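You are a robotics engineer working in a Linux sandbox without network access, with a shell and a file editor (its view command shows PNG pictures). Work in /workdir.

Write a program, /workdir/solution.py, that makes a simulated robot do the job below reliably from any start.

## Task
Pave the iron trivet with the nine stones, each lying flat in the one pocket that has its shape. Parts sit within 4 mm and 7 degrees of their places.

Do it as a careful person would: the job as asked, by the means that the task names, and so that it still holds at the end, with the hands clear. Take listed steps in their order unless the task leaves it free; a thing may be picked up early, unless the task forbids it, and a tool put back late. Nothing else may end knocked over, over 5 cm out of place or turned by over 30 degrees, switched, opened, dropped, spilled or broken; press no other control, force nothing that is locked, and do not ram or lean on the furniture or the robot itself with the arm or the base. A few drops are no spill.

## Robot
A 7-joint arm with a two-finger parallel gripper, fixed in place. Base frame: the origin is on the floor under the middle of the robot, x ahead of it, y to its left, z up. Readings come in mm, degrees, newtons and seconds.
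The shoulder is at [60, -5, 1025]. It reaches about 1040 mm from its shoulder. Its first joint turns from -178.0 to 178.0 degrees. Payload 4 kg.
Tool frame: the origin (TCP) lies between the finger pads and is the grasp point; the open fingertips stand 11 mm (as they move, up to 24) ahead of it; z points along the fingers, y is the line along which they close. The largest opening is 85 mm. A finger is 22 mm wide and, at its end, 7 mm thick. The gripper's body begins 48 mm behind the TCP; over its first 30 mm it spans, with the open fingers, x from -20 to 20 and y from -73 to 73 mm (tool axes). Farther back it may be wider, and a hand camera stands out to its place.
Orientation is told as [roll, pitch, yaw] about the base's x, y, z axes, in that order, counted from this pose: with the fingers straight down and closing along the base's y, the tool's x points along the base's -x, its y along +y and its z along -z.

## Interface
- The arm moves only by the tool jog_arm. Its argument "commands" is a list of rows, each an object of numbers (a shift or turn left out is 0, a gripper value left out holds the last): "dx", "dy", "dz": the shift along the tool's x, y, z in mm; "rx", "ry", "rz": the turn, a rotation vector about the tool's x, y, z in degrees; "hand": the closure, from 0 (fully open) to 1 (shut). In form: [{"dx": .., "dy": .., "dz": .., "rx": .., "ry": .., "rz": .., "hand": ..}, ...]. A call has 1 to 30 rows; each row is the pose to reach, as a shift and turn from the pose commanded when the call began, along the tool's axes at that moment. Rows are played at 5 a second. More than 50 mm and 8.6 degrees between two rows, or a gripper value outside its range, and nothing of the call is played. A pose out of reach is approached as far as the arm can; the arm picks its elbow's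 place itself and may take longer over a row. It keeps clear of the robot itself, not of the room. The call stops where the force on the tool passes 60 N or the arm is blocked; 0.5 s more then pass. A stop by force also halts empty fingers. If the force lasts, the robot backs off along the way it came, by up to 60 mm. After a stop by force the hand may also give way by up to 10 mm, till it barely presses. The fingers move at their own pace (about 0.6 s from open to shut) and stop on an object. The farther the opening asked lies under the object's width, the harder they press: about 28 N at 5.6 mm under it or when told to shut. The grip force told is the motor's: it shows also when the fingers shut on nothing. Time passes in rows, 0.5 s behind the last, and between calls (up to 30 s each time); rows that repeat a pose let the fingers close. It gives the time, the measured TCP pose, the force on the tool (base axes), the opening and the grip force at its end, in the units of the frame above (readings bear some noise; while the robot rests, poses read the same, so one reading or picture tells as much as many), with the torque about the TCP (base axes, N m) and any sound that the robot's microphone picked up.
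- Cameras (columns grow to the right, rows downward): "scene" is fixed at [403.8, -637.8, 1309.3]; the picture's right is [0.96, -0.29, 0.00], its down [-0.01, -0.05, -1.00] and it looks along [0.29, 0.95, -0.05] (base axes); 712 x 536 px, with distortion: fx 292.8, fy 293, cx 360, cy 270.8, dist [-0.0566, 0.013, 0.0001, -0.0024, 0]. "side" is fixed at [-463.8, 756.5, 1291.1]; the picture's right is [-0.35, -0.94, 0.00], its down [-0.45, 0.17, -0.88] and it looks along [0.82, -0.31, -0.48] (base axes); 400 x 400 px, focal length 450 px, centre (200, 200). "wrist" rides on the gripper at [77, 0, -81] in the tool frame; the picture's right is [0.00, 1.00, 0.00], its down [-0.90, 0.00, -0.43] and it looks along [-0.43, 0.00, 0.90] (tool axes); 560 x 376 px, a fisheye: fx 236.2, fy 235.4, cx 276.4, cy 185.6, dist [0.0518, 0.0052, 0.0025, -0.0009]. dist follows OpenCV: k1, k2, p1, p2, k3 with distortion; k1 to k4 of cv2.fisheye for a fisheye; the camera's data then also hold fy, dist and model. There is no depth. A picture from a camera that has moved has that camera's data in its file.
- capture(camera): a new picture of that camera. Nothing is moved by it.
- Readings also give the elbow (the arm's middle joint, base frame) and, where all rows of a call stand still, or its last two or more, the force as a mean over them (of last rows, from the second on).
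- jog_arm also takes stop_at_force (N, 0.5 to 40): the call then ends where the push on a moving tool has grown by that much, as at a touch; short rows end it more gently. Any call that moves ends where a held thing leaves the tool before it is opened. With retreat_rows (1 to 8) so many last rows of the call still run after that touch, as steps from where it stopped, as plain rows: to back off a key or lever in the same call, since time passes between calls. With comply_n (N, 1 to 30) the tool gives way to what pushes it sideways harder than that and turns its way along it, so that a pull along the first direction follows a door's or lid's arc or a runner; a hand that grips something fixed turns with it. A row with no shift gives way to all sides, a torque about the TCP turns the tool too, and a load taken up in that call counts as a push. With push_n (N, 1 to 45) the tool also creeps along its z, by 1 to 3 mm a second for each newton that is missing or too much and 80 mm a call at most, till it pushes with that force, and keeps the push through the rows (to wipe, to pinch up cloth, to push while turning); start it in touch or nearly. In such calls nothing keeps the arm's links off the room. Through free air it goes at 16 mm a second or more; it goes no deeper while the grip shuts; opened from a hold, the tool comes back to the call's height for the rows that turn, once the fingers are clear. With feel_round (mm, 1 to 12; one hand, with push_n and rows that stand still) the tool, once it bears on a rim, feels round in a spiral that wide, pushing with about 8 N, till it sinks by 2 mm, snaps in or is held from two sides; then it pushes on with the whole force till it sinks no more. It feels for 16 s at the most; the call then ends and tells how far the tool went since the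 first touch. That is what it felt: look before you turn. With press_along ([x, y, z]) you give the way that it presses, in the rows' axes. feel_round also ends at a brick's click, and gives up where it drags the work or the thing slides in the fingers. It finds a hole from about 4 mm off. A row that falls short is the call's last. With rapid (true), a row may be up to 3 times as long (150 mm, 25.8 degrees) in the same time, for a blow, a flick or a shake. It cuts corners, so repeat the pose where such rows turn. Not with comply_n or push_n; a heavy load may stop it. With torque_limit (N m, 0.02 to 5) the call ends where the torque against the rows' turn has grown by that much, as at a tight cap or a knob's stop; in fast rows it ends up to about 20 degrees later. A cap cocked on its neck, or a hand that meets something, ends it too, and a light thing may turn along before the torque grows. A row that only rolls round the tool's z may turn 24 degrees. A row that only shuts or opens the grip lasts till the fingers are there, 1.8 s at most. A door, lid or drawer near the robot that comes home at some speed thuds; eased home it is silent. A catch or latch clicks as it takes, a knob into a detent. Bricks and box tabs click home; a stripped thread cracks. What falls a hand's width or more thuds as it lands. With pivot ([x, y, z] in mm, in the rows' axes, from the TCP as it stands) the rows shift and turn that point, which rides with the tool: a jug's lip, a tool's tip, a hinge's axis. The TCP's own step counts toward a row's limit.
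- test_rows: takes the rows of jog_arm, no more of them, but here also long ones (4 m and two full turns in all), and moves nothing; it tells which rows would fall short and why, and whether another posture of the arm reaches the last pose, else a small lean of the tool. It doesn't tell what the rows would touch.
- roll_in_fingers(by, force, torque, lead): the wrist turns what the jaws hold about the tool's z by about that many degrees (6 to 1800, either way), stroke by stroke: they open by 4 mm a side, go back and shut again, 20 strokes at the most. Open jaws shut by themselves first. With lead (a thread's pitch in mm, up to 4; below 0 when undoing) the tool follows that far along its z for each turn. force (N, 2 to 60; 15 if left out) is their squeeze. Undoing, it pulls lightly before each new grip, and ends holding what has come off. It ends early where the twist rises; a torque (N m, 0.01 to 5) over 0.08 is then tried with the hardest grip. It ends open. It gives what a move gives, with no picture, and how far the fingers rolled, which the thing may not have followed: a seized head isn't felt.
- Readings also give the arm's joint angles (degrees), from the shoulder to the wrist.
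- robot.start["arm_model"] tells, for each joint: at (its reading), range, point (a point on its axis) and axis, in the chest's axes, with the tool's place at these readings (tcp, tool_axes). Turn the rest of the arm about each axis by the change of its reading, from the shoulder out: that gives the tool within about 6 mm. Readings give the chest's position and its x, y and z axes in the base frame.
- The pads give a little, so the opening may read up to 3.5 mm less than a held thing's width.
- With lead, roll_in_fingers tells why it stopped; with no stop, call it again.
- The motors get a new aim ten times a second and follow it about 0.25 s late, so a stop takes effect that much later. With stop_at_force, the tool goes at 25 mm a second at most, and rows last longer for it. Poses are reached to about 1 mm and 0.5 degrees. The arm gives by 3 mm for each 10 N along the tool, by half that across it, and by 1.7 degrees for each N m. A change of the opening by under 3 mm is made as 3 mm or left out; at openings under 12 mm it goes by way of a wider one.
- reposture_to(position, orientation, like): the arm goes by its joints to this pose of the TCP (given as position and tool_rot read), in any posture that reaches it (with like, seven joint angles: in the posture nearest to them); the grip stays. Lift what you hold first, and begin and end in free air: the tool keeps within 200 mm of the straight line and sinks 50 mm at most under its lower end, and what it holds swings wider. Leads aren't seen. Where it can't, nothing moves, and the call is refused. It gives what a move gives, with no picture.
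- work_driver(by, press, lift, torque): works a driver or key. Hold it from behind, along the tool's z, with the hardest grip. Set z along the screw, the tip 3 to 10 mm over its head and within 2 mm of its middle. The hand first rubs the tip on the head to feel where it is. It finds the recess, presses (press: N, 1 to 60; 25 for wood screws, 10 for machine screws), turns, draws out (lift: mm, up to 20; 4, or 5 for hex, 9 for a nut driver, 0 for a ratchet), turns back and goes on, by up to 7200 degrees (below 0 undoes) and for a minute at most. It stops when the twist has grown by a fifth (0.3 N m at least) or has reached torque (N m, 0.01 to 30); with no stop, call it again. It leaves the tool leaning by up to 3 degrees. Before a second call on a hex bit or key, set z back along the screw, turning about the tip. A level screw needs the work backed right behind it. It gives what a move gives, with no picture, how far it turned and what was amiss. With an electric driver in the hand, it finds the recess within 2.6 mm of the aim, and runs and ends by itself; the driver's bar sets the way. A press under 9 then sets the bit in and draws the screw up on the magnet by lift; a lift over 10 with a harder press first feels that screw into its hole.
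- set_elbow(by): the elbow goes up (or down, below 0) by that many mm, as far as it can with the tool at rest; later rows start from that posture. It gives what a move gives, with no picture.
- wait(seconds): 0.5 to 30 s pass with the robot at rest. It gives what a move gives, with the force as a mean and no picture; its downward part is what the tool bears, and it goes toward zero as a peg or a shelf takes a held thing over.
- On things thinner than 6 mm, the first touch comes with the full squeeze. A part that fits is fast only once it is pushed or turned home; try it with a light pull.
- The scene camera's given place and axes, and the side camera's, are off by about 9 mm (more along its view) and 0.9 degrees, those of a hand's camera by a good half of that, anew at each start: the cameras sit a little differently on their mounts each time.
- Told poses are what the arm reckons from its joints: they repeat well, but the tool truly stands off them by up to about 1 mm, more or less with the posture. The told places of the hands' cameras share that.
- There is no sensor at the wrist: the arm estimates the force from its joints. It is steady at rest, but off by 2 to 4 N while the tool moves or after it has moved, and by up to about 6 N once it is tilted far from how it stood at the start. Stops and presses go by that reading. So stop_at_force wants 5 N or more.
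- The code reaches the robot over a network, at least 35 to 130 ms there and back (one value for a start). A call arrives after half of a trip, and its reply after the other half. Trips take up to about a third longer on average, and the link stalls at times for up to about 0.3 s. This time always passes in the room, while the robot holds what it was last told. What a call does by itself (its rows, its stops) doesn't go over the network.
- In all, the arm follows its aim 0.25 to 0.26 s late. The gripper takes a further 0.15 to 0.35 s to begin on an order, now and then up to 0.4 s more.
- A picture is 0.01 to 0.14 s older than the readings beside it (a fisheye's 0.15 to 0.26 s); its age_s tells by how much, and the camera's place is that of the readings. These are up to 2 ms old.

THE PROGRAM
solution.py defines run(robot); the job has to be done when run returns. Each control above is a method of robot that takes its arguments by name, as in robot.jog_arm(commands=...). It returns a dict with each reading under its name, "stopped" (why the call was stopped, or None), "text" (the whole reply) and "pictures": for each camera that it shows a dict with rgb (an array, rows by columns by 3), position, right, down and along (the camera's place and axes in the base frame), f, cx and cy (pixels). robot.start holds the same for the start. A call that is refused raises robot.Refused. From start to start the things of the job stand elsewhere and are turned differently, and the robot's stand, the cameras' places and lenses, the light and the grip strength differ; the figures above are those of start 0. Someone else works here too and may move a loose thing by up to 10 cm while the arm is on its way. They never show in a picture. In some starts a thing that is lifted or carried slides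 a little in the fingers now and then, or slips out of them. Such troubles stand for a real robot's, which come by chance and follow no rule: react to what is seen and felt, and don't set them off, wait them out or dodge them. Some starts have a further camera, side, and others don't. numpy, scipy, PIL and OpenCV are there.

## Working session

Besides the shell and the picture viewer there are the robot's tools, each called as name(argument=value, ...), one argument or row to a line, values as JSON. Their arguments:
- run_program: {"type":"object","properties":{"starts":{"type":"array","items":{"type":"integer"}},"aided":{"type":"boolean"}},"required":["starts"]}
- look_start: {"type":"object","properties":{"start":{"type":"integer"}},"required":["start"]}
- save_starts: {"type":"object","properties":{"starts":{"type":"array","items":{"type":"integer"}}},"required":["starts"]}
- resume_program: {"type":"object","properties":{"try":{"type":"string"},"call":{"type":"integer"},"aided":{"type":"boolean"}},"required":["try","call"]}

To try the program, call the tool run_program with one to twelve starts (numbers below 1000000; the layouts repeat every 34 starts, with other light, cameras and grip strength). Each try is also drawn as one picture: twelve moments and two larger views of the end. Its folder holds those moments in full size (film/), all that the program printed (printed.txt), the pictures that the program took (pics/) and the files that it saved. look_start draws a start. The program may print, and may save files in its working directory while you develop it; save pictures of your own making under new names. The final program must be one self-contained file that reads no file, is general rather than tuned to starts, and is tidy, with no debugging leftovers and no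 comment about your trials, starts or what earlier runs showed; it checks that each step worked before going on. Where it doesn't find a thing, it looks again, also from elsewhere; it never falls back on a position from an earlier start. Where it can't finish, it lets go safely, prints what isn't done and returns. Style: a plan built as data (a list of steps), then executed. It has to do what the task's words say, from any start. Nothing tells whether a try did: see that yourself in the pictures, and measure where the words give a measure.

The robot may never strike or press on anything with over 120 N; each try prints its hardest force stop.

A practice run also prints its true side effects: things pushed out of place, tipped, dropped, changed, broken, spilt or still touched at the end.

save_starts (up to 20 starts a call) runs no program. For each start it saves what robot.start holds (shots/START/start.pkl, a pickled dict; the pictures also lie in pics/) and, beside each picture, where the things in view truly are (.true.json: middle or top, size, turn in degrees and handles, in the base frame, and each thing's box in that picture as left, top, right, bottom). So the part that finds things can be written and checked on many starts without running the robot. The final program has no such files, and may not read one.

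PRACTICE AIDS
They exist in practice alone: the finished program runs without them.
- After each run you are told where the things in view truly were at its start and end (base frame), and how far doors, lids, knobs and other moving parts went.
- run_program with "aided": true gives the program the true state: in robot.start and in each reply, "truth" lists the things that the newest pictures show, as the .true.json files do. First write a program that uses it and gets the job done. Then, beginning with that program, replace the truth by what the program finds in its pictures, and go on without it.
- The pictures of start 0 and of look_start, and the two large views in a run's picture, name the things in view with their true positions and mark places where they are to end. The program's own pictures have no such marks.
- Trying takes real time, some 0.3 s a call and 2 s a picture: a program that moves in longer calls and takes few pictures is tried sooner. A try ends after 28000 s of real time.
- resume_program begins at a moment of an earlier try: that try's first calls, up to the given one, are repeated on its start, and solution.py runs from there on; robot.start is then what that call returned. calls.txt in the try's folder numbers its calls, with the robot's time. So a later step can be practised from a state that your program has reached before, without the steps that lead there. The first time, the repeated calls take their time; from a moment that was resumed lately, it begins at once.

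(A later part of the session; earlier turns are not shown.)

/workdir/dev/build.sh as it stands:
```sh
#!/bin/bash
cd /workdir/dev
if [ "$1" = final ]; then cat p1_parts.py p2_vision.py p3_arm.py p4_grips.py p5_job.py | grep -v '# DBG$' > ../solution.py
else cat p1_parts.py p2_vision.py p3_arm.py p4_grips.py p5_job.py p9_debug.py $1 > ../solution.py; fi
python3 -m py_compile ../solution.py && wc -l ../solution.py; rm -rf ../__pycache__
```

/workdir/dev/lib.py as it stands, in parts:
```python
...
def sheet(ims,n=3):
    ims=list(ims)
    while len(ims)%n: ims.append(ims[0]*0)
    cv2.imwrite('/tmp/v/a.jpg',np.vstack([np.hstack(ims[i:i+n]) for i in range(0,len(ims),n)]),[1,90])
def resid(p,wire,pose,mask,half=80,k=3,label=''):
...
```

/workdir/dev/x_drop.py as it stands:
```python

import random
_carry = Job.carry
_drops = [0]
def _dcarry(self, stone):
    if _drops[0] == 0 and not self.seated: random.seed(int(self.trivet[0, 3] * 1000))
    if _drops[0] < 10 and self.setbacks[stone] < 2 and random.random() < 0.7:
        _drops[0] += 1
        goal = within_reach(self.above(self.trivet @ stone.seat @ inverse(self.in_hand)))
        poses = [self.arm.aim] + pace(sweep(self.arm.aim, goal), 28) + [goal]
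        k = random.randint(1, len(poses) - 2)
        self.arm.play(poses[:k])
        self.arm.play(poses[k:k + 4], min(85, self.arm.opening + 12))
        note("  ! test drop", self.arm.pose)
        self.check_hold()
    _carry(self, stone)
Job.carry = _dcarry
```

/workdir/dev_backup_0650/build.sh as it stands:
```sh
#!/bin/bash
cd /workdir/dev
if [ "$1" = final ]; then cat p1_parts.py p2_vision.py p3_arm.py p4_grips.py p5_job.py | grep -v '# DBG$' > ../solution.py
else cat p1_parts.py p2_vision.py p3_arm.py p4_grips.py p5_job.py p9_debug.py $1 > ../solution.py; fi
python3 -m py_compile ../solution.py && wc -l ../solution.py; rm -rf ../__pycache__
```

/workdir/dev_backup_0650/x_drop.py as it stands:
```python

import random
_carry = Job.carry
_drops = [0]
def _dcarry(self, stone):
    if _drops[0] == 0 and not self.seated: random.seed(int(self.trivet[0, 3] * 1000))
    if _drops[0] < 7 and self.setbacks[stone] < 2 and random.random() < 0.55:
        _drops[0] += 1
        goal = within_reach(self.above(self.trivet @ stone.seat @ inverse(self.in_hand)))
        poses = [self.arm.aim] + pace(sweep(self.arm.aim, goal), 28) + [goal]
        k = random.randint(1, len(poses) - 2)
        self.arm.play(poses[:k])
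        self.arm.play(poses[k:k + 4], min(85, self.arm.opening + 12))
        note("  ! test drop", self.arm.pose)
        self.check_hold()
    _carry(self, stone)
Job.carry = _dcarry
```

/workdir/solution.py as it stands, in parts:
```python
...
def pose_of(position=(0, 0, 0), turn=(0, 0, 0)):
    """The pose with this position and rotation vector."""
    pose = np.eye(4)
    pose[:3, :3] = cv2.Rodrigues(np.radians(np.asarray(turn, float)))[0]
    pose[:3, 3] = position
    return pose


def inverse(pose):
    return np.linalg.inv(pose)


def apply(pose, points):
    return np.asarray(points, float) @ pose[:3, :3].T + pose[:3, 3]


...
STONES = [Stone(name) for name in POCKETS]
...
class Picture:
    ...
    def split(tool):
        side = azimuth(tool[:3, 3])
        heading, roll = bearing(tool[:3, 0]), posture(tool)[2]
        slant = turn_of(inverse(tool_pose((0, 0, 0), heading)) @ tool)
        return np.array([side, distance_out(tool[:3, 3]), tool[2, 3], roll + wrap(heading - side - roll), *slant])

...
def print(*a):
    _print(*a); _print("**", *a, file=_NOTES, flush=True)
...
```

resume_program(
  try="026_start109",
  call=235,
  aided=true,
)

```text
start 109: the program ran to its end; ended at 566 s after 104 calls; force stops 0; side effects: none; picture: runs/027_start109/film.png
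truly, at the start (base frame, mm): iron trivet middle [327.0, 499.0, 769.0], turned -45.0 degrees; beige stone middle [212.0, 655.0, 775.0], turned 4.0 degrees; grey stone middle [140.0, 579.0, 775.0], turned 103.0 degrees; brown stone middle [107.0, 672.0, 775.0], turned 111.0 degrees; brown stone middle [8.0, 700.0, 775.0], turned 2.0 degrees; beige stone middle [70.0, 777.0, 775.0], turned 3.0 degrees; grey stone middle [511.0, 234.0, 775.0], turned -75.0 degrees; grey stone middle [424.0, 320.0, 775.0], turned -179.0 degrees; brown stone middle [498.0, 386.0, 775.0], turned 56.0 degrees; beige stone middle [584.0, 305.0, 775.0], turned 116.0 degrees; walnut stone tray middle [109.0, 677.0, 766.0], turned -42.0 degrees; beech stone tray middle [506.0, 312.0, 766.0], turned -45.0 degrees
truly, at the end (base frame, mm): iron trivet middle [327.0, 499.0, 769.0], turned -45.0 degrees; beige stone middle [245.0, 510.0, 779.0], turned -45.0 degrees; grey stone middle [272.0, 459.0, 779.0], turned -46.0 degrees; brown stone middle [325.0, 419.0, 779.0], turned -45.0 degrees; brown stone middle [294.0, 544.0, 779.0], turned -45.0 degrees; beige stone middle [312.0, 500.0, 779.0], turned -45.0 degrees; grey stone middle [367.0, 460.0, 779.0], turned -45.0 degrees; grey stone middle [323.0, 581.0, 779.0], turned -45.0 degrees; brown stone middle [362.0, 547.0, 779.0], turned -46.0 degrees; beige stone middle [411.0, 505.0, 779.0], turned -45.0 degrees; beech stone tray middle [506.0, 312.0, 766.0], turned -45.0 degrees; lighter safety catch middle [518.0, 626.0, 789.0], slid to 0.0 (shut 0.0, open 14.0); walnut stone tray middle [109.0, 677.0, 766.0], turned -42.0 degrees; long candle lighter middle [545.0, 684.0, 772.0], turned -25.0 degrees; lighter button middle [536.0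, 664.0, 789.0], slid to -0.0 (shut 0.0, open 3.0); sunset slide middle [619.0, 414.0, 761.0], turned -38.0 degrees
truly, parts that move: lighter safety catch slides from 0 (shut) to 14 (open) mm: 0 at the start, 0 to 0 on the way, 0 at the end; test key slides from 0 (shut) to 3 (open) mm: -0 at the start, -0 to -0 on the way, -0 at the end; lighter button slides from 0 (shut) to 3 (open) mm: -0 at the start, -0 to -0 on the way, -0 at the end
brown corner: the stone slipped out of the fingers
All nine stones lie in their pockets.
```

```bash
cd /workdir/dev && python3 summ.py 27 | cut -c1-140 | head -12; grep "^pick\|^set_down" ../runs/027_start109/notes.txt | cut -c1-30,80-120 | head -5; sed 's/k = random.randint(1, len(poses) - 2)/k = random.randint(max(1, len(poses) - 7), max(1, len(poses) - 3))/' x_drop.py > x_drop2.py && ./build.sh x_drop2.py
```

```text
===== 027_start109
find_stones 392.50 [pic 3] found grey block <377.17 468.74 795.98 | 31.46 -9.00 -52.55> False 0.85
set_down grey block 415.70 [pic 5] resting place 0.52 <549.33 290.87 783.32 | 0.00 0.00 0.00>
set_down grey block 415.70 [pic 5] !stop stopped in row 9: FORCE <-2.33 0.09 -7.11 | 0.09 0.11 -0.09> [0.90 -0.90 0.30] [45.10 60.50 9.70 59
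set_down grey block 415.70 [pic 5] !stop stopped in row 4: FORCE <-2.19 0.09 -7.05 | 0.09 0.11 -0.09> [0.40 -1.50 1.30] [45.00 60.60 9.70 59
pick brown corner 474.70 [pic 15] !stop stopped in row 7: the held thing left the tool <0.39 -0.22 -0.35 | -0.18 0.14 0.27> [1.20 -0.50 -0.3
pick brown corner 474.70 [pic 15] ** brown corner: the stone slipped out of the fingers
inspect 557.20 [pic 34] trivet <1.34 0.29 -0.02 | 0.00 0.01 0.04> 0.73 0.62
inspect 557.20 [pic 34] ** All nine stones lie in their pockets.
pick grey block 399.70 [61.00 4.00]
set_down grey block 415.70 [61
pick grey trapezium 438.90 [3509 0.00]
pick brown corner 474.70 [74.3.37 0.00]
pick grey block 497.40 [84.30 .00]
1711 ../solution.py
```

run_program(
  starts=[104,118,131,163],
  aided=true,
)

```text
start 104: the program ran to its end; ended at 764 s after 414 calls; force stops 0; side effects: none; picture: runs/028_start104/film.png
truly, at the start (base frame, mm): iron trivet middle [392.0, 316.0, 769.0], turned 41.0 degrees; beige stone middle [322.0, 488.0, 775.0], turned -1.0 degrees; grey stone middle [244.0, 419.0, 775.0], turned 98.0 degrees; brown stone middle [219.0, 514.0, 775.0], turned 106.0 degrees; brown stone middle [123.0, 550.0, 775.0], turned -3.0 degrees; beige stone middle [191.0, 622.0, 775.0], turned -2.0 degrees; grey stone middle [635.0, 27.0, 775.0], turned -71.0 degrees; grey stone middle [543.0, 108.0, 775.0], turned -175.0 degrees; brown stone middle [613.0, 178.0, 775.0], turned 59.0 degrees; beige stone middle [704.0, 102.0, 775.0], turned 119.0 degrees; walnut stone tray middle [221.0, 519.0, 766.0], turned -47.0 degrees; yellow duster middle [326.0, 693.0, 763.0], its own corners [[417.0, 709.0, 761.0], [413.0, 713.0, 763.0], [411.0, 709.0, 764.0], [412.0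, 704.0, 766.0]], 27% lying open
truly, at the end (base frame, mm): iron trivet middle [392.0, 316.0, 769.0], turned 41.0 degrees; beige stone middle [377.0, 234.0, 779.0], turned 42.0 degrees; grey stone middle [429.0, 258.0, 779.0], turned 42.0 degrees; brown stone middle [473.0, 308.0, 779.0], turned 42.0 degrees; brown stone middle [345.0, 286.0, 779.0], turned 41.0 degrees; beige stone middle [390.0, 301.0, 779.0], turned 41.0 degrees; grey stone middle [433.0, 353.0, 779.0], turned 41.0 degrees; grey stone middle [309.0, 317.0, 779.0], turned 40.0 degrees; brown stone middle [345.0, 354.0, 779.0], turned 41.0 degrees; beige stone middle [393.0, 400.0, 779.0], turned 42.0 degrees; walnut stone tray middle [221.0, 519.0, 766.0], turned -47.0 degrees; lighter safety catch middle [589.0, 484.0, 789.0], slid to 0.0 (shut 0.0, open 14.0); beech stone tray middle [625.0, 104.0, 766.0], turned -41.0 degrees; long candle lighter middle [616.0, 543.0, 772.0], turned -25.0 degrees; sunset slide middle [689.0, 272.0, 761.0], turned -38.0 degrees; lighter button middle [607.0, 522.0, 789.0], slid to -0.0 (shut 0.0, open 3.0)
truly, parts that move: test key slides from 0 (shut) to 3 (open) mm: -0 at the start, -0 to -0 on the way, -0 at the end; lighter safety catch slides from 0 (shut) to 14 (open) mm: 0 at the start, 0 to 0 on the way, 0 at the end; lighter button slides from 0 (shut) to 3 (open) mm: -0 at the start, -0 to -0 on the way, -0 at the end
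brown shield: the stone slipped out of the fingers
brown wedge: the stone slipped out of the fingers
beige long: the stone slipped out of the fingers
beige long: the stone is not where it was
grey trapezium: the stone slipped out of the fingers
beige centre: the stone slipped out of the fingers
grey block: the stone slipped out of the fingers
grey block: the stone slipped out of the fingers
brown corner: the stone slipped out of the fingers
All nine stones lie in their pockets.

start 118: the program ran to its end; ended at 598 s after 345 calls; force stops 0; side effects: none; picture: runs/028_start118/film.png
truly, at the start (base frame, mm): iron trivet middle [344.0, 423.0, 769.0], turned -46.0 degrees; beige stone middle [226.0, 564.0, 775.0], turned -3.0 degrees; grey stone middle [144.0, 498.0, 775.0], turned 96.0 degrees; brown stone middle [124.0, 595.0, 775.0], turned 103.0 degrees; brown stone middle [29.0, 635.0, 775.0], turned -6.0 degrees; beige stone middle [101.0, 704.0, 775.0], turned -5.0 degrees; grey stone middle [545.0, 97.0, 775.0], turned -78.0 degrees; grey stone middle [464.0, 188.0, 775.0], turned 178.0 degrees; brown stone middle [542.0, 250.0, 775.0], turned 52.0 degrees; beige stone middle [622.0, 163.0, 775.0], turned 112.0 degrees; beech stone tray middle [545.0, 175.0, 766.0], turned -48.0 degrees; lighter safety catch middle [518.0, 555.0, 789.0], slid to 0.0 (shut 0.0, open 14.0); walnut stone tray middle [126.0, 599.0, 766.0], turned -49.0 degrees
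truly, at the end (base frame, mm): iron trivet middle [344.0, 423.0, 769.0], turned -46.0 degrees; beige stone middle [261.0, 433.0, 779.0], turned -46.0 degrees; grey stone middle [288.0, 382.0, 779.0], turned -45.0 degrees; brown stone middle [342.0, 343.0, 779.0], turned -45.0 degrees; brown stone middle [312.0, 468.0, 779.0], turned -46.0 degrees; beige stone middle [330.0, 424.0, 779.0], turned -46.0 degrees; grey stone middle [384.0, 384.0, 779.0], turned -46.0 degrees; grey stone middle [340.0, 506.0, 779.0], turned -44.0 degrees; brown stone middle [379.0, 471.0, 779.0], turned -46.0 degrees; beige stone middle [428.0, 428.0, 779.0], turned -46.0 degrees; lighter safety catch middle [518.0, 555.0, 789.0], slid to 0.0 (shut 0.0, open 14.0); walnut stone tray middle [126.0, 599.0, 766.0], turned -49.0 degrees; beech stone tray middle [545.0, 175.0, 766.0], turned -48.0 degrees; long candle lighter middle [545.0, 613.0, 772.0], turned -25.0 degrees; sunset slide middle [619.0, 343.0, 761.0], turned -38.0 degrees; lighter button middle [536.0, 593.0, 789.0], slid to -0.0 (shut 0.0, open 3.0)
truly, parts that move: lighter safety catch slides from 0 (shut) to 14 (open) mm: 0 at the start, 0 to 0 on the way, 0 at the end; lighter button slides from 0 (shut) to 3 (open) mm: -0 at the start, -0 to -0 on the way, -0 at the end; test key slides from 0 (shut) to 3 (open) mm: -0 at the start, -0 to -0 on the way, -0 at the end
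brown shield: the stone slipped out of the fingers
brown shield: the stone slipped out of the fingers
beige corner: the stone slipped out of the fingers
beige corner: the stone slipped out of the fingers
brown wedge: the stone slipped out of the fingers
brown wedge: the stone slipped out of the fingers
beige long: the stone slipped out of the fingers
grey block: the stone slipped out of the fingers
grey block: the stone slipped out of the fingers
grey trapezium: the stone slipped out of the fingers
All nine stones lie in their pockets.

start 131: the program ran to its end; ended at 658 s after 376 calls; force stops 0; side effects: none; picture: runs/028_start131/film.png
truly, at the start (base frame, mm): iron trivet middle [503.0, 367.0, 769.0], turned -43.0 degrees; beige stone middle [354.0, 531.0, 775.0], turned 7.0 degrees; grey stone middle [285.0, 451.0, 775.0], turned 106.0 degrees; brown stone middle [248.0, 543.0, 775.0], turned 113.0 degrees; brown stone middle [147.0, 565.0, 775.0], turned 5.0 degrees; beige stone middle [206.0, 646.0, 775.0], turned 6.0 degrees; grey stone middle [697.0, 48.0, 775.0], turned -74.0 degrees; grey stone middle [609.0, 134.0, 775.0], turned -178.0 degrees; brown stone middle [683.0, 201.0, 775.0], turned 56.0 degrees; beige stone middle [769.0, 120.0, 775.0], turned 116.0 degrees; beech stone tray middle [691.0, 127.0, 766.0], turned -44.0 degrees
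truly, at the end (base frame, mm): iron trivet middle [503.0, 367.0, 769.0], turned -43.0 degrees; beige stone middle [421.0, 375.0, 779.0], turned -43.0 degrees; grey stone middle [450.0, 325.0, 779.0], turned -43.0 degrees; brown stone middle [504.0, 286.0, 779.0], turned -42.0 degrees; brown stone middle [468.0, 408.0, 779.0], turned -43.0 degrees; beige stone middle [488.0, 367.0, 779.0], turned -43.0 degrees; grey stone middle [545.0, 330.0, 779.0], turned -43.0 degrees; grey stone middle [495.0, 449.0, 779.0], turned -43.0 degrees; brown stone middle [537.0, 417.0, 779.0], turned -43.0 degrees; beige stone middle [586.0, 376.0, 779.0], turned -43.0 degrees; lighter safety catch middle [660.0, 484.0, 789.0], slid to 0.0 (shut 0.0, open 14.0); long candle lighter middle [687.0, 543.0, 772.0], turned -25.0 degrees; walnut stone tray middle [249.0, 548.0, 766.0], turned -39.0 degrees; lighter button middle [677.0, 522.0, 789.0], slid to -0.0 (shut 0.0, open 3.0); beech stone tray middle [691.0, 127.0, 766.0], turned -44.0 degrees; sunset slide middle [760.0, 272.0, 761.0], turned -38.0 degrees
truly, parts that move: lighter safety catch slides from 0 (shut) to 14 (open) mm: 0 at the start, 0 to 0 on the way, 0 at the end; lighter button slides from 0 (shut) to 3 (open) mm: -0 at the start, -0 to -0 on the way, -0 at the end; test key slides from 0 (shut) to 3 (open) mm: -0 at the start, -0 to -0 on the way, -0 at the end
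brown shield: the stone slipped out of the fingers
brown shield: the stone slipped out of the fingers
brown wedge: the stone slipped out of the fingers
brown wedge: the stone slipped out of the fingers
beige long: the stone slipped out of the fingers
beige corner: the stone slipped out of the fingers
grey trapezium: the stone is not where it was
brown corner: the stone slipped out of the fingers
grey block: the stone slipped out of the fingers
grey block: the stone slipped out of the fingers
All nine stones lie in their pockets.

start 163: the program ran to its end; ended at 630 s after 366 calls; force stops 0; side effects: none; picture: runs/028_start163/film.png
truly, at the start (base frame, mm): iron trivet middle [470.0, 426.0, 769.0], turned 44.0 degrees; beige stone middle [300.0, 562.0, 775.0], turned 1.0 degrees; grey stone middle [223.0, 491.0, 775.0], turned 99.0 degrees; brown stone middle [196.0, 586.0, 775.0], turned 107.0 degrees; brown stone middle [99.0, 620.0, 775.0], turned -2.0 degrees; beige stone middle [166.0, 693.0, 775.0], turned -1.0 degrees; grey stone middle [641.0, 82.0, 775.0], turned -80.0 degrees; grey stone middle [563.0, 176.0, 775.0], turned 176.0 degrees; brown stone middle [643.0, 235.0, 775.0], turned 50.0 degrees; beige stone middle [720.0, 145.0, 775.0], turned 110.0 degrees; walnut stone tray middle [198.0, 591.0, 766.0], turned -46.0 degrees; yellow duster middle [361.0, 728.0, 763.0], its own corners [[453.0, 744.0, 761.0], [448.0, 748.0, 763.0], [446.0, 745.0, 764.0], [447.0, 740.0, 766.0]], 27% lying open
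truly, at the end (base frame, mm): iron trivet middle [470.0, 426.0, 769.0], turned 44.0 degrees; beige stone middle [459.0, 344.0, 779.0], turned 44.0 degrees; grey stone middle [510.0, 369.0, 779.0], turned 44.0 degrees; brown stone middle [551.0, 423.0, 779.0], turned 45.0 degrees; brown stone middle [425.0, 393.0, 779.0], turned 44.0 degrees; beige stone middle [471.0, 412.0, 779.0], turned 45.0 degrees; grey stone middle [509.0, 466.0, 779.0], turned 44.0 degrees; grey stone middle [387.0, 422.0, 779.0], turned 44.0 degrees; brown stone middle [423.0, 462.0, 779.0], turned 44.0 degrees; beige stone middle [465.0, 510.0, 779.0], turned 44.0 degrees; lighter safety catch middle [624.0, 520.0, 789.0], slid to 0.0 (shut 0.0, open 14.0); long candle lighter middle [652.0, 578.0, 772.0], turned -25.0 degrees; lighter button middle [642.0, 558.0, 789.0], slid to -0.0 (shut 0.0, open 3.0); beech stone tray middle [643.0, 160.0, 766.0], turned -50.0 degrees; walnut stone tray middle [198.0, 591.0, 766.0], turned -46.0 degrees; sunset slide middle [725.0, 308.0, 761.0], turned -38.0 degrees
truly, parts that move: test key slides from 0 (shut) to 3 (open) mm: -0 at the start, -0 to -0 on the way, -0 at the end; lighter safety catch slides from 0 (shut) to 14 (open) mm: 0 at the start, 0 to 0 on the way, 0 at the end; lighter button slides from 0 (shut) to 3 (open) mm: -0 at the start, -0 to -0 on the way, -0 at the end
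grey corner: the stone slipped out of the fingers
grey corner: the stone slipped out of the fingers
brown shield: the stone slipped out of the fingers
brown shield: the stone slipped out of the fingers
brown wedge: the stone slipped out of the fingers
beige centre: the stone slipped out of the fingers
grey block: the stone slipped out of the fingers
grey block: the stone slipped out of the fingers
grey block: the fingers met something on the way down
grey trapezium: the stone slipped out of the fingers
grey trapezium: the stone slipped out of the fingers
All nine stones lie in their pockets.
```

```bash
cd /workdir/dev && ./build.sh final && cp ../solution.py final_candidate2.py && cd /workdir && python3 - <<'E'
import ast,re
src=open('solution.py').read(); t=ast.parse(src)
defs=[n.name for n in ast.walk(t) if isinstance(n,(ast.FunctionDef,ast.ClassDef))]
for n in t.body:
    if isinstance(n,ast.Assign): defs+=[x.id for x in ast.walk(n.targets[0]) if isinstance(x,ast.Name)]
    if isinstance(n,(ast.Import,ast.ImportFrom)): defs+=[(a.asname or a.name).split('.')[0] for a in n.names]
print('unused',[d for d in defs if len(re.findall(r'\b'+d+r'\b',src))<2])
for f in ast.walk(t):
    if isinstance(f,ast.FunctionDef):
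        st={a.arg for a in f.args.args};ld=set()
        for x in ast.walk(f):
            if isinstance(x,ast.Name): (st if isinstance(x.ctx,ast.Store) else ld).add(x.id)
        if st-ld-{'_','self'}: print(f.name,'unused locals',st-ld-{'_','self'})
print('max line',max(map(len,src.splitlines())),'leftovers',re.findall(r'note\(|DBG|open\(|truth|pickle|imwrite|\.save|random|_dcarry|_dinit',src))
E
ls runs shots | grep -E '(start|^)50[0-9][0-9]$' || echo "5000-5099 never run or saved"
```

```text
1631 ../solution.py
unused ['run']
max line 120 leftovers []
5000-5099 never run or saved
```

run_program(
  starts=[5001,5004,5008,5011,5015,5018,5021,5025,5028,5031],
  aided=false,
)

```text
start 5001: the program ran to its end; ended at 365 s after 206 calls; force stops 0; side effects: none; picture: runs/029_start5001/film.png
truly, at the start (base frame, mm): iron trivet middle [417.0, 316.0, 769.0], turned -45.0 degrees; beige stone middle [289.0, 528.0, 775.0], turned 4.0 degrees; grey stone middle [216.0, 453.0, 775.0], turned 103.0 degrees; brown stone middle [184.0, 547.0, 775.0], turned 110.0 degrees; brown stone middle [85.0, 575.0, 775.0], turned 1.0 degrees; beige stone middle [148.0, 652.0, 775.0], turned 2.0 degrees; grey stone middle [611.0, 48.0, 775.0], turned -71.0 degrees; grey stone middle [519.0, 128.0, 775.0], turned -175.0 degrees; brown stone middle [589.0, 199.0, 775.0], turned 60.0 degrees; beige stone middle [680.0, 123.0, 775.0], turned 120.0 degrees; walnut stone tray middle [186.0, 551.0, 766.0], turned -42.0 degrees; yellow duster middle [326.0, 693.0, 763.0], its own corners [[417.0, 709.0, 761.0], [413.0, 713.0, 763.0], [411.0, 709.0, 764.0], [412.0, 704.0, 766.0]], 27% lying open
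truly, at the end (base frame, mm): iron trivet middle [417.0, 316.0, 769.0], turned -45.0 degrees; beige stone middle [335.0, 327.0, 779.0], turned -45.0 degrees; grey stone middle [363.0, 276.0, 779.0], turned -45.0 degrees; brown stone middle [416.0, 235.0, 779.0], turned -46.0 degrees; brown stone middle [385.0, 360.0, 779.0], turned -45.0 degrees; beige stone middle [403.0, 316.0, 779.0], turned -45.0 degrees; grey stone middle [458.0, 277.0, 779.0], turned -45.0 degrees; grey stone middle [413.0, 399.0, 779.0], turned -46.0 degrees; brown stone middle [453.0, 363.0, 779.0], turned -45.0 degrees; beige stone middle [501.0, 322.0, 779.0], turned -45.0 degrees; beech stone tray middle [601.0, 125.0, 766.0], turned -41.0 degrees; lighter safety catch middle [589.0, 484.0, 789.0], slid to 0.0 (shut 0.0, open 14.0); sunset slide middle [689.0, 272.0, 761.0], turned -38.0 degrees; long candle lighter middle [616.0, 543.0, 772.0], turned -25.0 degrees; walnut stone tray middle [186.0, 551.0, 766.0], turned -42.0 degrees; lighter button middle [607.0, 522.0, 789.0], slid to -0.0 (shut 0.0, open 3.0)
truly, parts that move: test key slides from 0 (shut) to 3 (open) mm: -0 at the start, -0 to -0 on the way, -0 at the end; lighter safety catch slides from 0 (shut) to 14 (open) mm: 0 at the start, 0 to 0 on the way, 0 at the end; lighter button slides from 0 (shut) to 3 (open) mm: -0 at the start, -0 to -0 on the way, -0 at the end
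All nine stones lie in their pockets.

start 5004: the program ran to its end; ended at 371 s after 213 calls; force stops 0; side effects: none; picture: runs/029_start5004/film.png
truly, at the start (base frame, mm): iron trivet middle [478.0, 468.0, 769.0], turned -39.0 degrees; beige stone middle [336.0, 595.0, 775.0], turned 1.0 degrees; grey stone middle [259.0, 523.0, 775.0], turned 100.0 degrees; brown stone middle [233.0, 618.0, 775.0], turned 107.0 degrees; brown stone middle [135.0, 651.0, 775.0], turned -2.0 degrees; beige stone middle [202.0, 725.0, 775.0], turned -1.0 degrees; grey stone middle [667.0, 136.0, 775.0], turned -69.0 degrees; grey stone middle [573.0, 214.0, 775.0], turned -173.0 degrees; brown stone middle [640.0, 287.0, 775.0], turned 61.0 degrees; beige stone middle [733.0, 213.0, 775.0], turned 121.0 degrees; beech stone tray middle [655.0, 213.0, 766.0], turned -39.0 degrees; meadow slide middle [771.0, 332.0, 761.0], turned -45.0 degrees; sunset slide middle [725.0, 378.0, 761.0], turned -38.0 degrees
truly, at the end (base frame, mm): iron trivet middle [478.0, 468.0, 769.0], turned -39.0 degrees; beige stone middle [396.0, 470.0, 779.0], turned -39.0 degrees; grey stone middle [428.0, 421.0, 779.0], turned -39.0 degrees; brown stone middle [486.0, 387.0, 779.0], turned -39.0 degrees; brown stone middle [441.0, 506.0, 779.0], turned -39.0 degrees; beige stone middle [464.0, 467.0, 779.0], turned -39.0 degrees; grey stone middle [523.0, 434.0, 779.0], turned -39.0 degrees; grey stone middle [464.0, 549.0, 779.0], turned -39.0 degrees; brown stone middle [509.0, 519.0, 779.0], turned -39.0 degrees; beige stone middle [561.0, 483.0, 779.0], turned -39.0 degrees; lighter safety catch middle [624.0, 590.0, 789.0], slid to 0.0 (shut 0.0, open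 14.0); long candle lighter middle [652.0, 649.0, 772.0], turned -25.0 degrees; walnut stone tray middle [234.0, 622.0, 766.0], turned -45.0 degrees; lighter button middle [642.0, 628.0, 789.0], slid to -0.0 (shut 0.0, open 3.0); beech stone tray middle [655.0, 213.0, 766.0], turned -39.0 degrees; sunset slide middle [725.0, 378.0, 761.0], turned -38.0 degrees
truly, parts that move: lighter safety catch slides from 0 (shut) to 14 (open) mm: 0 at the start, 0 to 0 on the way, 0 at the end; lighter button slides from 0 (shut) to 3 (open) mm: -0 at the start, -0 to -0 on the way, -0 at the end; test key slides from 0 (shut) to 3 (open) mm: -0 at the start, -0 to -0 on the way, -0 at the end
brown corner: the stone slipped out of the fingers
All nine stones lie in their pockets.

start 5008: the program ran to its end; ended at 359 s after 203 calls; force stops 0; side effects: none; picture: runs/029_start5008/film.png
truly, at the start (base frame, mm): iron trivet middle [434.0, 449.0, 769.0], turned -49.0 degrees; beige stone middle [324.0, 646.0, 775.0], turned 2.0 degrees; grey stone middle [249.0, 573.0, 775.0], turned 101.0 degrees; brown stone middle [220.0, 667.0, 775.0], turned 109.0 degrees; brown stone middle [122.0, 698.0, 775.0], turned 0.0 degrees; beige stone middle [187.0, 773.0, 775.0], turned 1.0 degrees; grey stone middle [642.0, 155.0, 775.0], turned -79.0 degrees; grey stone middle [563.0, 248.0, 775.0], turned 177.0 degrees; brown stone middle [642.0, 308.0, 775.0], turned 51.0 degrees; beige stone middle [721.0, 220.0, 775.0], turned 111.0 degrees; beech stone tray middle [643.0, 233.0, 766.0], turned -49.0 degrees
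truly, at the end (base frame, mm): iron trivet middle [434.0, 449.0, 769.0], turned -49.0 degrees; beige stone middle [353.0, 466.0, 779.0], turned -49.0 degrees; grey stone middle [376.0, 413.0, 779.0], turned -49.0 degrees; brown stone middle [427.0, 367.0, 779.0], turned -49.0 degrees; brown stone middle [405.0, 495.0, 779.0], turned -49.0 degrees; beige stone middle [420.0, 450.0, 779.0], turned -49.0 degrees; grey stone middle [472.0, 407.0, 779.0], turned -49.0 degrees; grey stone middle [436.0, 532.0, 779.0], turned -50.0 degrees; brown stone middle [474.0, 494.0, 779.0], turned -49.0 degrees; beige stone middle [518.0, 449.0, 779.0], turned -49.0 degrees; beech stone tray middle [643.0, 233.0, 766.0], turned -49.0 degrees; lighter safety catch middle [624.0, 590.0, 789.0], slid to 0.0 (shut 0.0, open 14.0); walnut stone tray middle [222.0, 671.0, 766.0], turned -44.0 degrees; long candle lighter middle [652.0, 649.0, 772.0], turned -25.0 degrees; sunset slide middle [725.0, 378.0, 761.0], turned -38.0 degrees; lighter button middle [642.0, 628.0, 789.0], slid to -0.0 (shut 0.0, open 3.0)
truly, parts that move: lighter safety catch slides from 0 (shut) to 14 (open) mm: 0 at the start, 0 to 0 on the way, 0 at the end; lighter button slides from 0 (shut) to 3 (open) mm: -0 at the start, -0 to -0 on the way, -0 at the end; test key slides from 0 (shut) to 3 (open) mm: -0 at the start, -0 to -0 on the way, -0 at the end
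All nine stones lie in their pockets.

start 5011: the program ran to its end; ended at 358 s after 206 calls; force stops 0; side effects: none; picture: runs/029_start5011/film.png
truly, at the start (base frame, mm): iron trivet middle [306.0, 384.0, 769.0], turned -45.0 degrees; beige stone middle [207.0, 618.0, 775.0], turned 0.0 degrees; grey stone middle [130.0, 547.0, 775.0], turned 99.0 degrees; brown stone middle [104.0, 642.0, 775.0], turned 107.0 degrees; brown stone middle [7.0, 676.0, 775.0], turned -2.0 degrees; beige stone middle [74.0, 749.0, 775.0], turned -1.0 degrees; grey stone middle [555.0, 83.0, 775.0], turned -82.0 degrees; grey stone middle [481.0, 180.0, 775.0], turned 174.0 degrees; brown stone middle [563.0, 236.0, 775.0], turned 48.0 degrees; beige stone middle [637.0, 144.0, 775.0], turned 108.0 degrees; walnut stone tray middle [106.0, 647.0, 766.0], turned -46.0 degrees; lighter safety catch middle [518.0, 555.0, 789.0], slid to 0.0 (shut 0.0, open 14.0)
truly, at the end (base frame, mm): iron trivet middle [306.0, 384.0, 769.0], turned -45.0 degrees; beige stone middle [224.0, 396.0, 779.0], turned -45.0 degrees; grey stone middle [250.0, 344.0, 779.0], turned -46.0 degrees; brown stone middle [304.0, 303.0, 779.0], turned -45.0 degrees; brown stone middle [273.0, 429.0, 779.0], turned -45.0 degrees; beige stone middle [291.0, 385.0, 779.0], turned -45.0 degrees; grey stone middle [346.0, 345.0, 779.0], turned -45.0 degrees; grey stone middle [301.0, 468.0, 779.0], turned -46.0 degrees; brown stone middle [342.0, 432.0, 779.0], turned -45.0 degrees; beige stone middle [389.0, 389.0, 779.0], turned -45.0 degrees; beech stone tray middle [560.0, 161.0, 766.0], turned -52.0 degrees; lighter safety catch middle [518.0, 555.0, 789.0], slid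 to 0.0 (shut 0.0, open 14.0); sunset slide middle [619.0, 343.0, 761.0], turned -38.0 degrees; long candle lighter middle [545.0, 613.0, 772.0], turned -25.0 degrees; walnut stone tray middle [106.0, 647.0, 766.0], turned -46.0 degrees; lighter button middle [536.0, 593.0, 789.0], slid to -0.0 (shut 0.0, open 3.0)
truly, parts that move: lighter safety catch slides from 0 (shut) to 14 (open) mm: 0 at the start, 0 to 0 on the way, 0 at the end; lighter button slides from 0 (shut) to 3 (open) mm: -0 at the start, -0 to -0 on the way, -0 at the end; test key slides from 0 (shut) to 3 (open) mm: -0 at the start, -0 to -0 on the way, -0 at the end
All nine stones lie in their pockets.

start 5015: the program ran to its end; ended at 366 s after 217 calls; force stops 0; side effects: none; picture: runs/029_start5015/film.png
truly, at the start (base frame, mm): iron trivet middle [355.0, 467.0, 769.0], turned -48.0 degrees; beige stone middle [227.0, 599.0, 775.0], turned 5.0 degrees; grey stone middle [156.0, 522.0, 775.0], turned 104.0 degrees; brown stone middle [122.0, 614.0, 775.0], turned 112.0 degrees; brown stone middle [22.0, 640.0, 775.0], turned 3.0 degrees; beige stone middle [83.0, 719.0, 775.0], turned 4.0 degrees; grey stone middle [490.0, 143.0, 775.0], turned -76.0 degrees; grey stone middle [405.0, 231.0, 775.0], turned -180.0 degrees; brown stone middle [481.0, 296.0, 775.0], turned 55.0 degrees; beige stone middle [565.0, 213.0, 775.0], turned 115.0 degrees; walnut stone tray middle [123.0, 619.0, 766.0], turned -41.0 degrees
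truly, at the end (base frame, mm): iron trivet middle [355.0, 467.0, 769.0], turned -48.0 degrees; beige stone middle [274.0, 482.0, 779.0], turned -48.0 degrees; grey stone middle [298.0, 430.0, 779.0], turned -48.0 degrees; brown stone middle [350.0, 386.0, 779.0], turned -48.0 degrees; brown stone middle [325.0, 513.0, 779.0], turned -48.0 degrees; beige stone middle [340.0, 469.0, 779.0], turned -48.0 degrees; grey stone middle [394.0, 426.0, 779.0], turned -48.0 degrees; grey stone middle [355.0, 551.0, 779.0], turned -49.0 degrees; brown stone middle [393.0, 513.0, 779.0], turned -48.0 degrees; beige stone middle [438.0, 469.0, 779.0], turned -48.0 degrees; lighter safety catch middle [483.0, 590.0, 789.0], slid to 0.0 (shut 0.0, open 14.0); beech stone tray middle [487.0, 221.0, 766.0], turned -46.0 degrees; long candle lighter middle [510.0, 649.0, 772.0], turned -25.0 degrees; sunset slide middle [583.0, 378.0, 761.0], turned -38.0 degrees; lighter button middle [501.0, 628.0, 789.0], slid to -0.0 (shut 0.0, open 3.0); walnut stone tray middle [123.0, 619.0, 766.0], turned -41.0 degrees
truly, parts that move: lighter safety catch slides from 0 (shut) to 14 (open) mm: 0 at the start, 0 to 0 on the way, 0 at the end; lighter button slides from 0 (shut) to 3 (open) mm: -0 at the start, -0 to -0 on the way, -0 at the end; test key slides from 0 (shut) to 3 (open) mm: -0 at the start, -0 to -0 on the way, -0 at the end
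All nine stones lie in their pockets.

start 5018: the program ran to its end; ended at 414 s after 225 calls; force stops 0; side effects: none; picture: runs/029_start5018/film.png
truly, at the start (base frame, mm): iron trivet middle [560.0, 414.0, 769.0], turned 147.0 degrees; beige stone middle [436.0, 571.0, 775.0], turned -2.0 degrees; grey stone middle [356.0, 503.0, 775.0], turned 97.0 degrees; brown stone middle [334.0, 599.0, 775.0], turned 104.0 degrees; brown stone middle [238.0, 638.0, 775.0], turned -5.0 degrees; beige stone middle [309.0, 708.0, 775.0], turned -4.0 degrees; grey stone middle [747.0, 94.0, 775.0], turned -78.0 degrees; grey stone middle [665.0, 185.0, 775.0], turned 178.0 degrees; brown stone middle [742.0, 247.0, 775.0], turned 53.0 degrees; beige stone middle [824.0, 161.0, 775.0], turned 113.0 degrees
truly, at the end (base frame, mm): iron trivet middle [560.0, 414.0, 769.0], turned 147.0 degrees; beige stone middle [643.0, 421.0, 779.0], turned 147.0 degrees; grey stone middle [606.0, 466.0, 779.0], turned 147.0 degrees; brown stone middle [544.0, 494.0, 779.0], turned 148.0 degrees; brown stone middle [602.0, 378.0, 779.0], turned 147.0 degrees; beige stone middle [574.0, 417.0, 779.0], turned 147.0 degrees; grey stone middle [512.0, 443.0, 779.0], turned 147.0 degrees; grey stone middle [583.0, 333.0, 779.0], turned 147.0 degrees; brown stone middle [537.0, 359.0, 779.0], turned 148.0 degrees; beige stone middle [479.0, 389.0, 779.0], turned 147.0 degrees; lighter safety catch middle [730.0, 555.0, 789.0], slid to 0.0 (shut 0.0, open 14.0); walnut stone tray middle [336.0, 604.0, 766.0], turned -48.0 degrees; beech stone tray middle [746.0, 172.0, 766.0], turned -47.0 degrees; long candle lighter middle [758.0, 613.0, 772.0], turned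 -25.0 degrees; lighter button middle [748.0, 593.0, 789.0], slid to -0.0 (shut 0.0, open 3.0); sunset slide middle [831.0, 343.0, 761.0], turned -38.0 degrees
truly, parts that move: lighter safety catch slides from 0 (shut) to 14 (open) mm: 0 at the start, 0 to 0 on the way, 0 at the end; lighter button slides from 0 (shut) to 3 (open) mm: -0 at the start, -0 to -0 on the way, -0 at the end; test key slides from 0 (shut) to 3 (open) mm: -0 at the start, -0 to -0 on the way, -0 at the end
All nine stones lie in their pockets.

start 5021: the program ran to its end; ended at 357 s after 205 calls; force stops 0; side effects: none; picture: runs/029_start5021/film.png
truly, at the start (base frame, mm): iron trivet middle [459.0, 395.0, 769.0], turned -45.0 degrees; beige stone middle [363.0, 574.0, 775.0], turned 3.0 degrees; grey stone middle [289.0, 500.0, 775.0], turned 102.0 degrees; brown stone middle [259.0, 593.0, 775.0], turned 109.0 degrees; brown stone middle [160.0, 623.0, 775.0], turned 1.0 degrees; beige stone middle [224.0, 699.0, 775.0], turned 2.0 degrees; grey stone middle [668.0, 145.0, 775.0], turned -72.0 degrees; grey stone middle [578.0, 228.0, 775.0], turned -176.0 degrees; brown stone middle [650.0, 297.0, 775.0], turned 58.0 degrees; beige stone middle [738.0, 219.0, 775.0], turned 118.0 degrees; walnut stone tray middle [260.0, 598.0, 766.0], turned -43.0 degrees
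truly, at the end (base frame, mm): iron trivet middle [459.0, 395.0, 769.0], turned -45.0 degrees; beige stone middle [377.0, 406.0, 779.0], turned -45.0 degrees; grey stone middle [404.0, 354.0, 779.0], turned -45.0 degrees; brown stone middle [457.0, 314.0, 779.0], turned -44.0 degrees; brown stone middle [426.0, 439.0, 779.0], turned -45.0 degrees; beige stone middle [444.0, 395.0, 779.0], turned -45.0 degrees; grey stone middle [499.0, 356.0, 779.0], turned -45.0 degrees; grey stone middle [454.0, 478.0, 779.0], turned -46.0 degrees; brown stone middle [495.0, 443.0, 779.0], turned -45.0 degrees; beige stone middle [542.0, 401.0, 779.0], turned -45.0 degrees; beech stone tray middle [660.0, 223.0, 766.0], turned -42.0 degrees; walnut stone tray middle [260.0, 598.0, 766.0], turned -43.0 degrees; lighter safety catch middle [660.0, 555.0, 789.0], slid to 0.0 (shut 0.0, open 14.0); long candle lighter middle [687.0, 613.0, 772.0], turned -25.0 degrees; sunset slide middle [760.0, 343.0, 761.0], turned -38.0 degrees; lighter button middle [677.0, 593.0, 789.0], slid to -0.0 (shut 0.0, open 3.0)
truly, parts that move: lighter safety catch slides from 0 (shut) to 14 (open) mm: 0 at the start, 0 to 0 on the way, 0 at the end; lighter button slides from 0 (shut) to 3 (open) mm: -0 at the start, -0 to -0 on the way, -0 at the end; test key slides from 0 (shut) to 3 (open) mm: -0 at the start, -0 to -0 on the way, -0 at the end
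All nine stones lie in their pockets.

start 5025: the program ran to its end; ended at 355 s after 211 calls; force stops 0; side effects: none; picture: runs/029_start5025/film.png
truly, at the start (base frame, mm): iron trivet middle [470.0, 426.0, 769.0], turned 44.0 degrees; beige stone middle [300.0, 562.0, 775.0], turned 1.0 degrees; grey stone middle [223.0, 491.0, 775.0], turned 99.0 degrees; brown stone middle [196.0, 586.0, 775.0], turned 107.0 degrees; brown stone middle [99.0, 620.0, 775.0], turned -2.0 degrees; beige stone middle [166.0, 693.0, 775.0], turned -1.0 degrees; grey stone middle [641.0, 82.0, 775.0], turned -80.0 degrees; grey stone middle [563.0, 176.0, 775.0], turned 176.0 degrees; brown stone middle [643.0, 235.0, 775.0], turned 50.0 degrees; beige stone middle [720.0, 145.0, 775.0], turned 110.0 degrees; beech stone tray middle [643.0, 160.0, 766.0], turned -50.0 degrees
truly, at the end (base frame, mm): iron trivet middle [470.0, 426.0, 769.0], turned 44.0 degrees; beige stone middle [458.0, 344.0, 779.0], turned 44.0 degrees; grey stone middle [510.0, 369.0, 779.0], turned 44.0 degrees; brown stone middle [551.0, 423.0, 779.0], turned 45.0 degrees; brown stone middle [425.0, 393.0, 779.0], turned 44.0 degrees; beige stone middle [469.0, 411.0, 779.0], turned 44.0 degrees; grey stone middle [509.0, 466.0, 779.0], turned 44.0 degrees; grey stone middle [387.0, 422.0, 779.0], turned 43.0 degrees; brown stone middle [423.0, 462.0, 779.0], turned 44.0 degrees; beige stone middle [466.0, 510.0, 779.0], turned 45.0 degrees; lighter safety catch middle [624.0, 520.0, 789.0], slid to 0.0 (shut 0.0, open 14.0); long candle lighter middle [652.0, 578.0, 772.0], turned -25.0 degrees; lighter button middle [642.0, 558.0, 789.0], slid to -0.0 (shut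 0.0, open 3.0); beech stone tray middle [643.0, 160.0, 766.0], turned -50.0 degrees; walnut stone tray middle [198.0, 591.0, 766.0], turned -46.0 degrees; sunset slide middle [725.0, 308.0, 761.0], turned -38.0 degrees
truly, parts that move: lighter safety catch slides from 0 (shut) to 14 (open) mm: 0 at the start, 0 to 0 on the way, 0 at the end; lighter button slides from 0 (shut) to 3 (open) mm: -0 at the start, -0 to -0 on the way, -0 at the end; test key slides from 0 (shut) to 3 (open) mm: -0 at the start, -0 to -0 on the way, -0 at the end
All nine stones lie in their pockets.

start 5028: the program ran to its end; ended at 399 s after 227 calls; force stops 0; side effects: none; picture: runs/029_start5028/film.png
truly, at the start (base frame, mm): iron trivet middle [505.0, 436.0, 769.0], turned -34.0 degrees; beige stone middle [362.0, 595.0, 775.0], turned 8.0 degrees; grey stone middle [294.0, 515.0, 775.0], turned 107.0 degrees; brown stone middle [256.0, 606.0, 775.0], turned 114.0 degrees; brown stone middle [155.0, 627.0, 775.0], turned 5.0 degrees; beige stone middle [212.0, 708.0, 775.0], turned 6.0 degrees; grey stone middle [696.0, 95.0, 775.0], turned -74.0 degrees; grey stone middle [609.0, 180.0, 775.0], turned -178.0 degrees; brown stone middle [682.0, 247.0, 775.0], turned 56.0 degrees; beige stone middle [768.0, 166.0, 775.0], turned 116.0 degrees
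truly, at the end (base frame, mm): iron trivet middle [505.0, 436.0, 769.0], turned -34.0 degrees; beige stone middle [422.0, 432.0, 779.0], turned -34.0 degrees; grey stone middle [458.0, 386.0, 779.0], turned -34.0 degrees; brown stone middle [518.0, 357.0, 779.0], turned -35.0 degrees; brown stone middle [464.0, 474.0, 779.0], turned -34.0 degrees; beige stone middle [490.0, 434.0, 779.0], turned -34.0 degrees; grey stone middle [551.0, 404.0, 779.0], turned -34.0 degrees; grey stone middle [485.0, 517.0, 779.0], turned -35.0 degrees; brown stone middle [531.0, 490.0, 779.0], turned -35.0 degrees; beige stone middle [586.0, 457.0, 779.0], turned -35.0 degrees; lighter safety catch middle [660.0, 555.0, 789.0], slid to 0.0 (shut 0.0, open 14.0); long candle lighter middle [687.0, 613.0, 772.0], turned -25.0 degrees; walnut stone tray middle [257.0, 611.0, 766.0], turned -38.0 degrees; lighter button middle [677.0, 593.0, 789.0], slid to -0.0 (shut 0.0, open 3.0); sunset slide middle [760.0, 343.0, 761.0], turned -38.0 degrees; beech stone tray middle [690.0, 173.0, 766.0], turned -44.0 degrees
truly, parts that move: lighter safety catch slides from 0 (shut) to 14 (open) mm: 0 at the start, 0 to 0 on the way, 0 at the end; lighter button slides from 0 (shut) to 3 (open) mm: -0 at the start, -0 to -0 on the way, -0 at the end; test key slides from 0 (shut) to 3 (open) mm: -0 at the start, -0 to -0 on the way, -0 at the end
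All nine stones lie in their pockets.

start 5031: the program ran to its end; ended at 376 s after 214 calls; force stops 0; side effects: none; picture: runs/029_start5031/film.png
truly, at the start (base frame, mm): iron trivet middle [413.0, 494.0, 769.0], turned -49.0 degrees; beige stone middle [295.0, 672.0, 775.0], turned 6.0 degrees; grey stone middle [225.0, 594.0, 775.0], turned 105.0 degrees; brown stone middle [190.0, 686.0, 775.0], turned 112.0 degrees; brown stone middle [90.0, 710.0, 775.0], turned 3.0 degrees; beige stone middle [150.0, 790.0, 775.0], turned 4.0 degrees; grey stone middle [642.0, 155.0, 775.0], turned -74.0 degrees; grey stone middle [553.0, 239.0, 775.0], turned -178.0 degrees; brown stone middle [626.0, 307.0, 775.0], turned 57.0 degrees; beige stone middle [713.0, 227.0, 775.0], turned 117.0 degrees; walnut stone tray middle [191.0, 691.0, 766.0], turned -40.0 degrees
truly, at the end (base frame, mm): iron trivet middle [413.0, 494.0, 769.0], turned -49.0 degrees; beige stone middle [332.0, 510.0, 779.0], turned -49.0 degrees; grey stone middle [356.0, 458.0, 779.0], turned -49.0 degrees; brown stone middle [407.0, 414.0, 779.0], turned -48.0 degrees; brown stone middle [383.0, 541.0, 779.0], turned -49.0 degrees; beige stone middle [399.0, 496.0, 779.0], turned -49.0 degrees; grey stone middle [451.0, 452.0, 779.0], turned -49.0 degrees; grey stone middle [414.0, 578.0, 779.0], turned -50.0 degrees; brown stone middle [452.0, 540.0, 779.0], turned -49.0 degrees; beige stone middle [497.0, 495.0, 779.0], turned -49.0 degrees; lighter safety catch middle [589.0, 626.0, 789.0], slid to 0.0 (shut 0.0, open 14.0); long candle lighter middle [616.0, 684.0, 772.0], turned -25.0 degrees; walnut stone tray middle [191.0, 691.0, 766.0], turned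 -40.0 degrees; sunset slide middle [689.0, 414.0, 761.0], turned -38.0 degrees; lighter button middle [607.0, 664.0, 789.0], slid to -0.0 (shut 0.0, open 3.0); beech stone tray middle [635.0, 233.0, 766.0], turned -43.0 degrees
truly, parts that move: lighter safety catch slides from 0 (shut) to 14 (open) mm: 0 at the start, 0 to 0 on the way, 0 at the end; lighter button slides from 0 (shut) to 3 (open) mm: -0 at the start, -0 to -0 on the way, -0 at the end; test key slides from 0 (shut) to 3 (open) mm: -0 at the start, -0 to -0 on the way, -0 at the end
brown wedge: the stone slipped out of the fingers
All nine stones lie in their pockets.
```

```bash
cd /workdir && cmp solution.py dev/final_candidate2.py && cmp solution.py runs/029_start5031/solution.py && echo "solution.py is the version that ran"; cat > /tmp/m.py <<'E'
exec(open('/workdir/solution.py').read())
D={5001:"417 316 -45 335 327 -45 363 276 -45 416 235 -46 385 360 -45 403 316 -45 458 277 -45 413 399 -46 453 363 -45 501 322 -45",
5004:"478 468 -39 396 470 -39 428 421 -39 486 387 -39 441 506 -39 464 467 -39 523 434 -39 464 549 -39 509 519 -39 561 483 -39",
5008:"434 449 -49 353 466 -49 376 413 -49 427 367 -49 405 495 -49 420 450 -49 472 407 -49 436 532 -50 474 494 -49 518 449 -49",
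5011:"306 384 -45 224 396 -45 250 344 -46 304 303 -45 273 429 -45 291 385 -45 346 345 -45 301 468 -46 342 432 -45 389 389 -45",
5015:"355 467 -48 274 482 -48 298 430 -48 350 386 -48 325 513 -48 340 469 -48 394 426 -48 355 551 -49 393 513 -48 438 469 -48",
5018:"560 414 147 643 421 147 606 466 147 544 494 148 602 378 147 574 417 147 512 443 147 583 333 147 537 359 148 479 389 147",
5021:"459 395 -45 377 406 -45 404 354 -45 457 314 -44 426 439 -45 444 395 -45 499 356 -45 454 478 -46 495 443 -45 542 401 -45",
5025:"470 426 44 458 344 44 510 369 44 551 423 45 425 393 44 469 411 44 509 466 44 387 422 43 423 462 44 466 510 45",
5028:"505 436 -34 422 432 -34 458 386 -34 518 357 -35 464 474 -34 490 434 -34 551 404 -34 485 517 -35 531 490 -35 586 457 -35",
5031:"413 494 -49 332 510 -49 356 458 -49 407 414 -48 383 541 -49 399 496 -49 451 452 -49 414 578 -50 452 540 -49 497 495 -49"}
names=["beige long","grey trapezium","brown corner","brown wedge","beige centre","grey block","grey corner","brown shield","beige corner"]
by={s.name:s for s in STONES}
mid=np.array([by[n].seat[:2,3]+(by[n].polygon.min(0)+by[n].polygon.max(0))/2 for n in names])
ims=[]
for k,v in D.items():
    a=np.array(v.split(),float).reshape(-1,3); T=pose_of((*a[0,:2],0),(0,0,a[0,2]))
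    loc=apply(inverse(T),np.column_stack([a[1:,:2],np.zeros(9)]))[:,:2]
    print(k,'worst offset %.1f mm, worst turn %.0f deg'%(np.linalg.norm(loc-mid,axis=1).max(),np.abs(a[1:,2]-a[0,2]).max()))
    import glob
    im=cv2.imread(sorted(glob.glob(f'/workdir/runs/029_start{k}/pics/*_wrist.png'))[-1])[:300,90:470]
    cv2.putText(im,str(k),(5,20),0,.7,(0,255,0),2); ims.append(cv2.resize(im,None,fx=.8,fy=.8,interpolation=cv2.INTER_AREA))
cv2.imwrite('/tmp/v/a.jpg',np.vstack([np.hstack(ims[:5]),np.hstack(ims[5:])]),[1,90])
E
python3 /tmp/m.py
```

```text
solution.py is the version that ran
5001 worst offset 1.7 mm, worst turn 1 deg
5004 worst offset 1.7 mm, worst turn 0 deg
5008 worst offset 2.0 mm, worst turn 1 deg
5011 worst offset 2.6 mm, worst turn 1 deg
5015 worst offset 1.9 mm, worst turn 1 deg
5018 worst offset 2.0 mm, worst turn 1 deg
5021 worst offset 1.7 mm, worst turn 1 deg
5025 worst offset 1.6 mm, worst turn 1 deg
5028 worst offset 2.5 mm, worst turn 1 deg
5031 worst offset 1.5 mm, worst turn 1 deg
```

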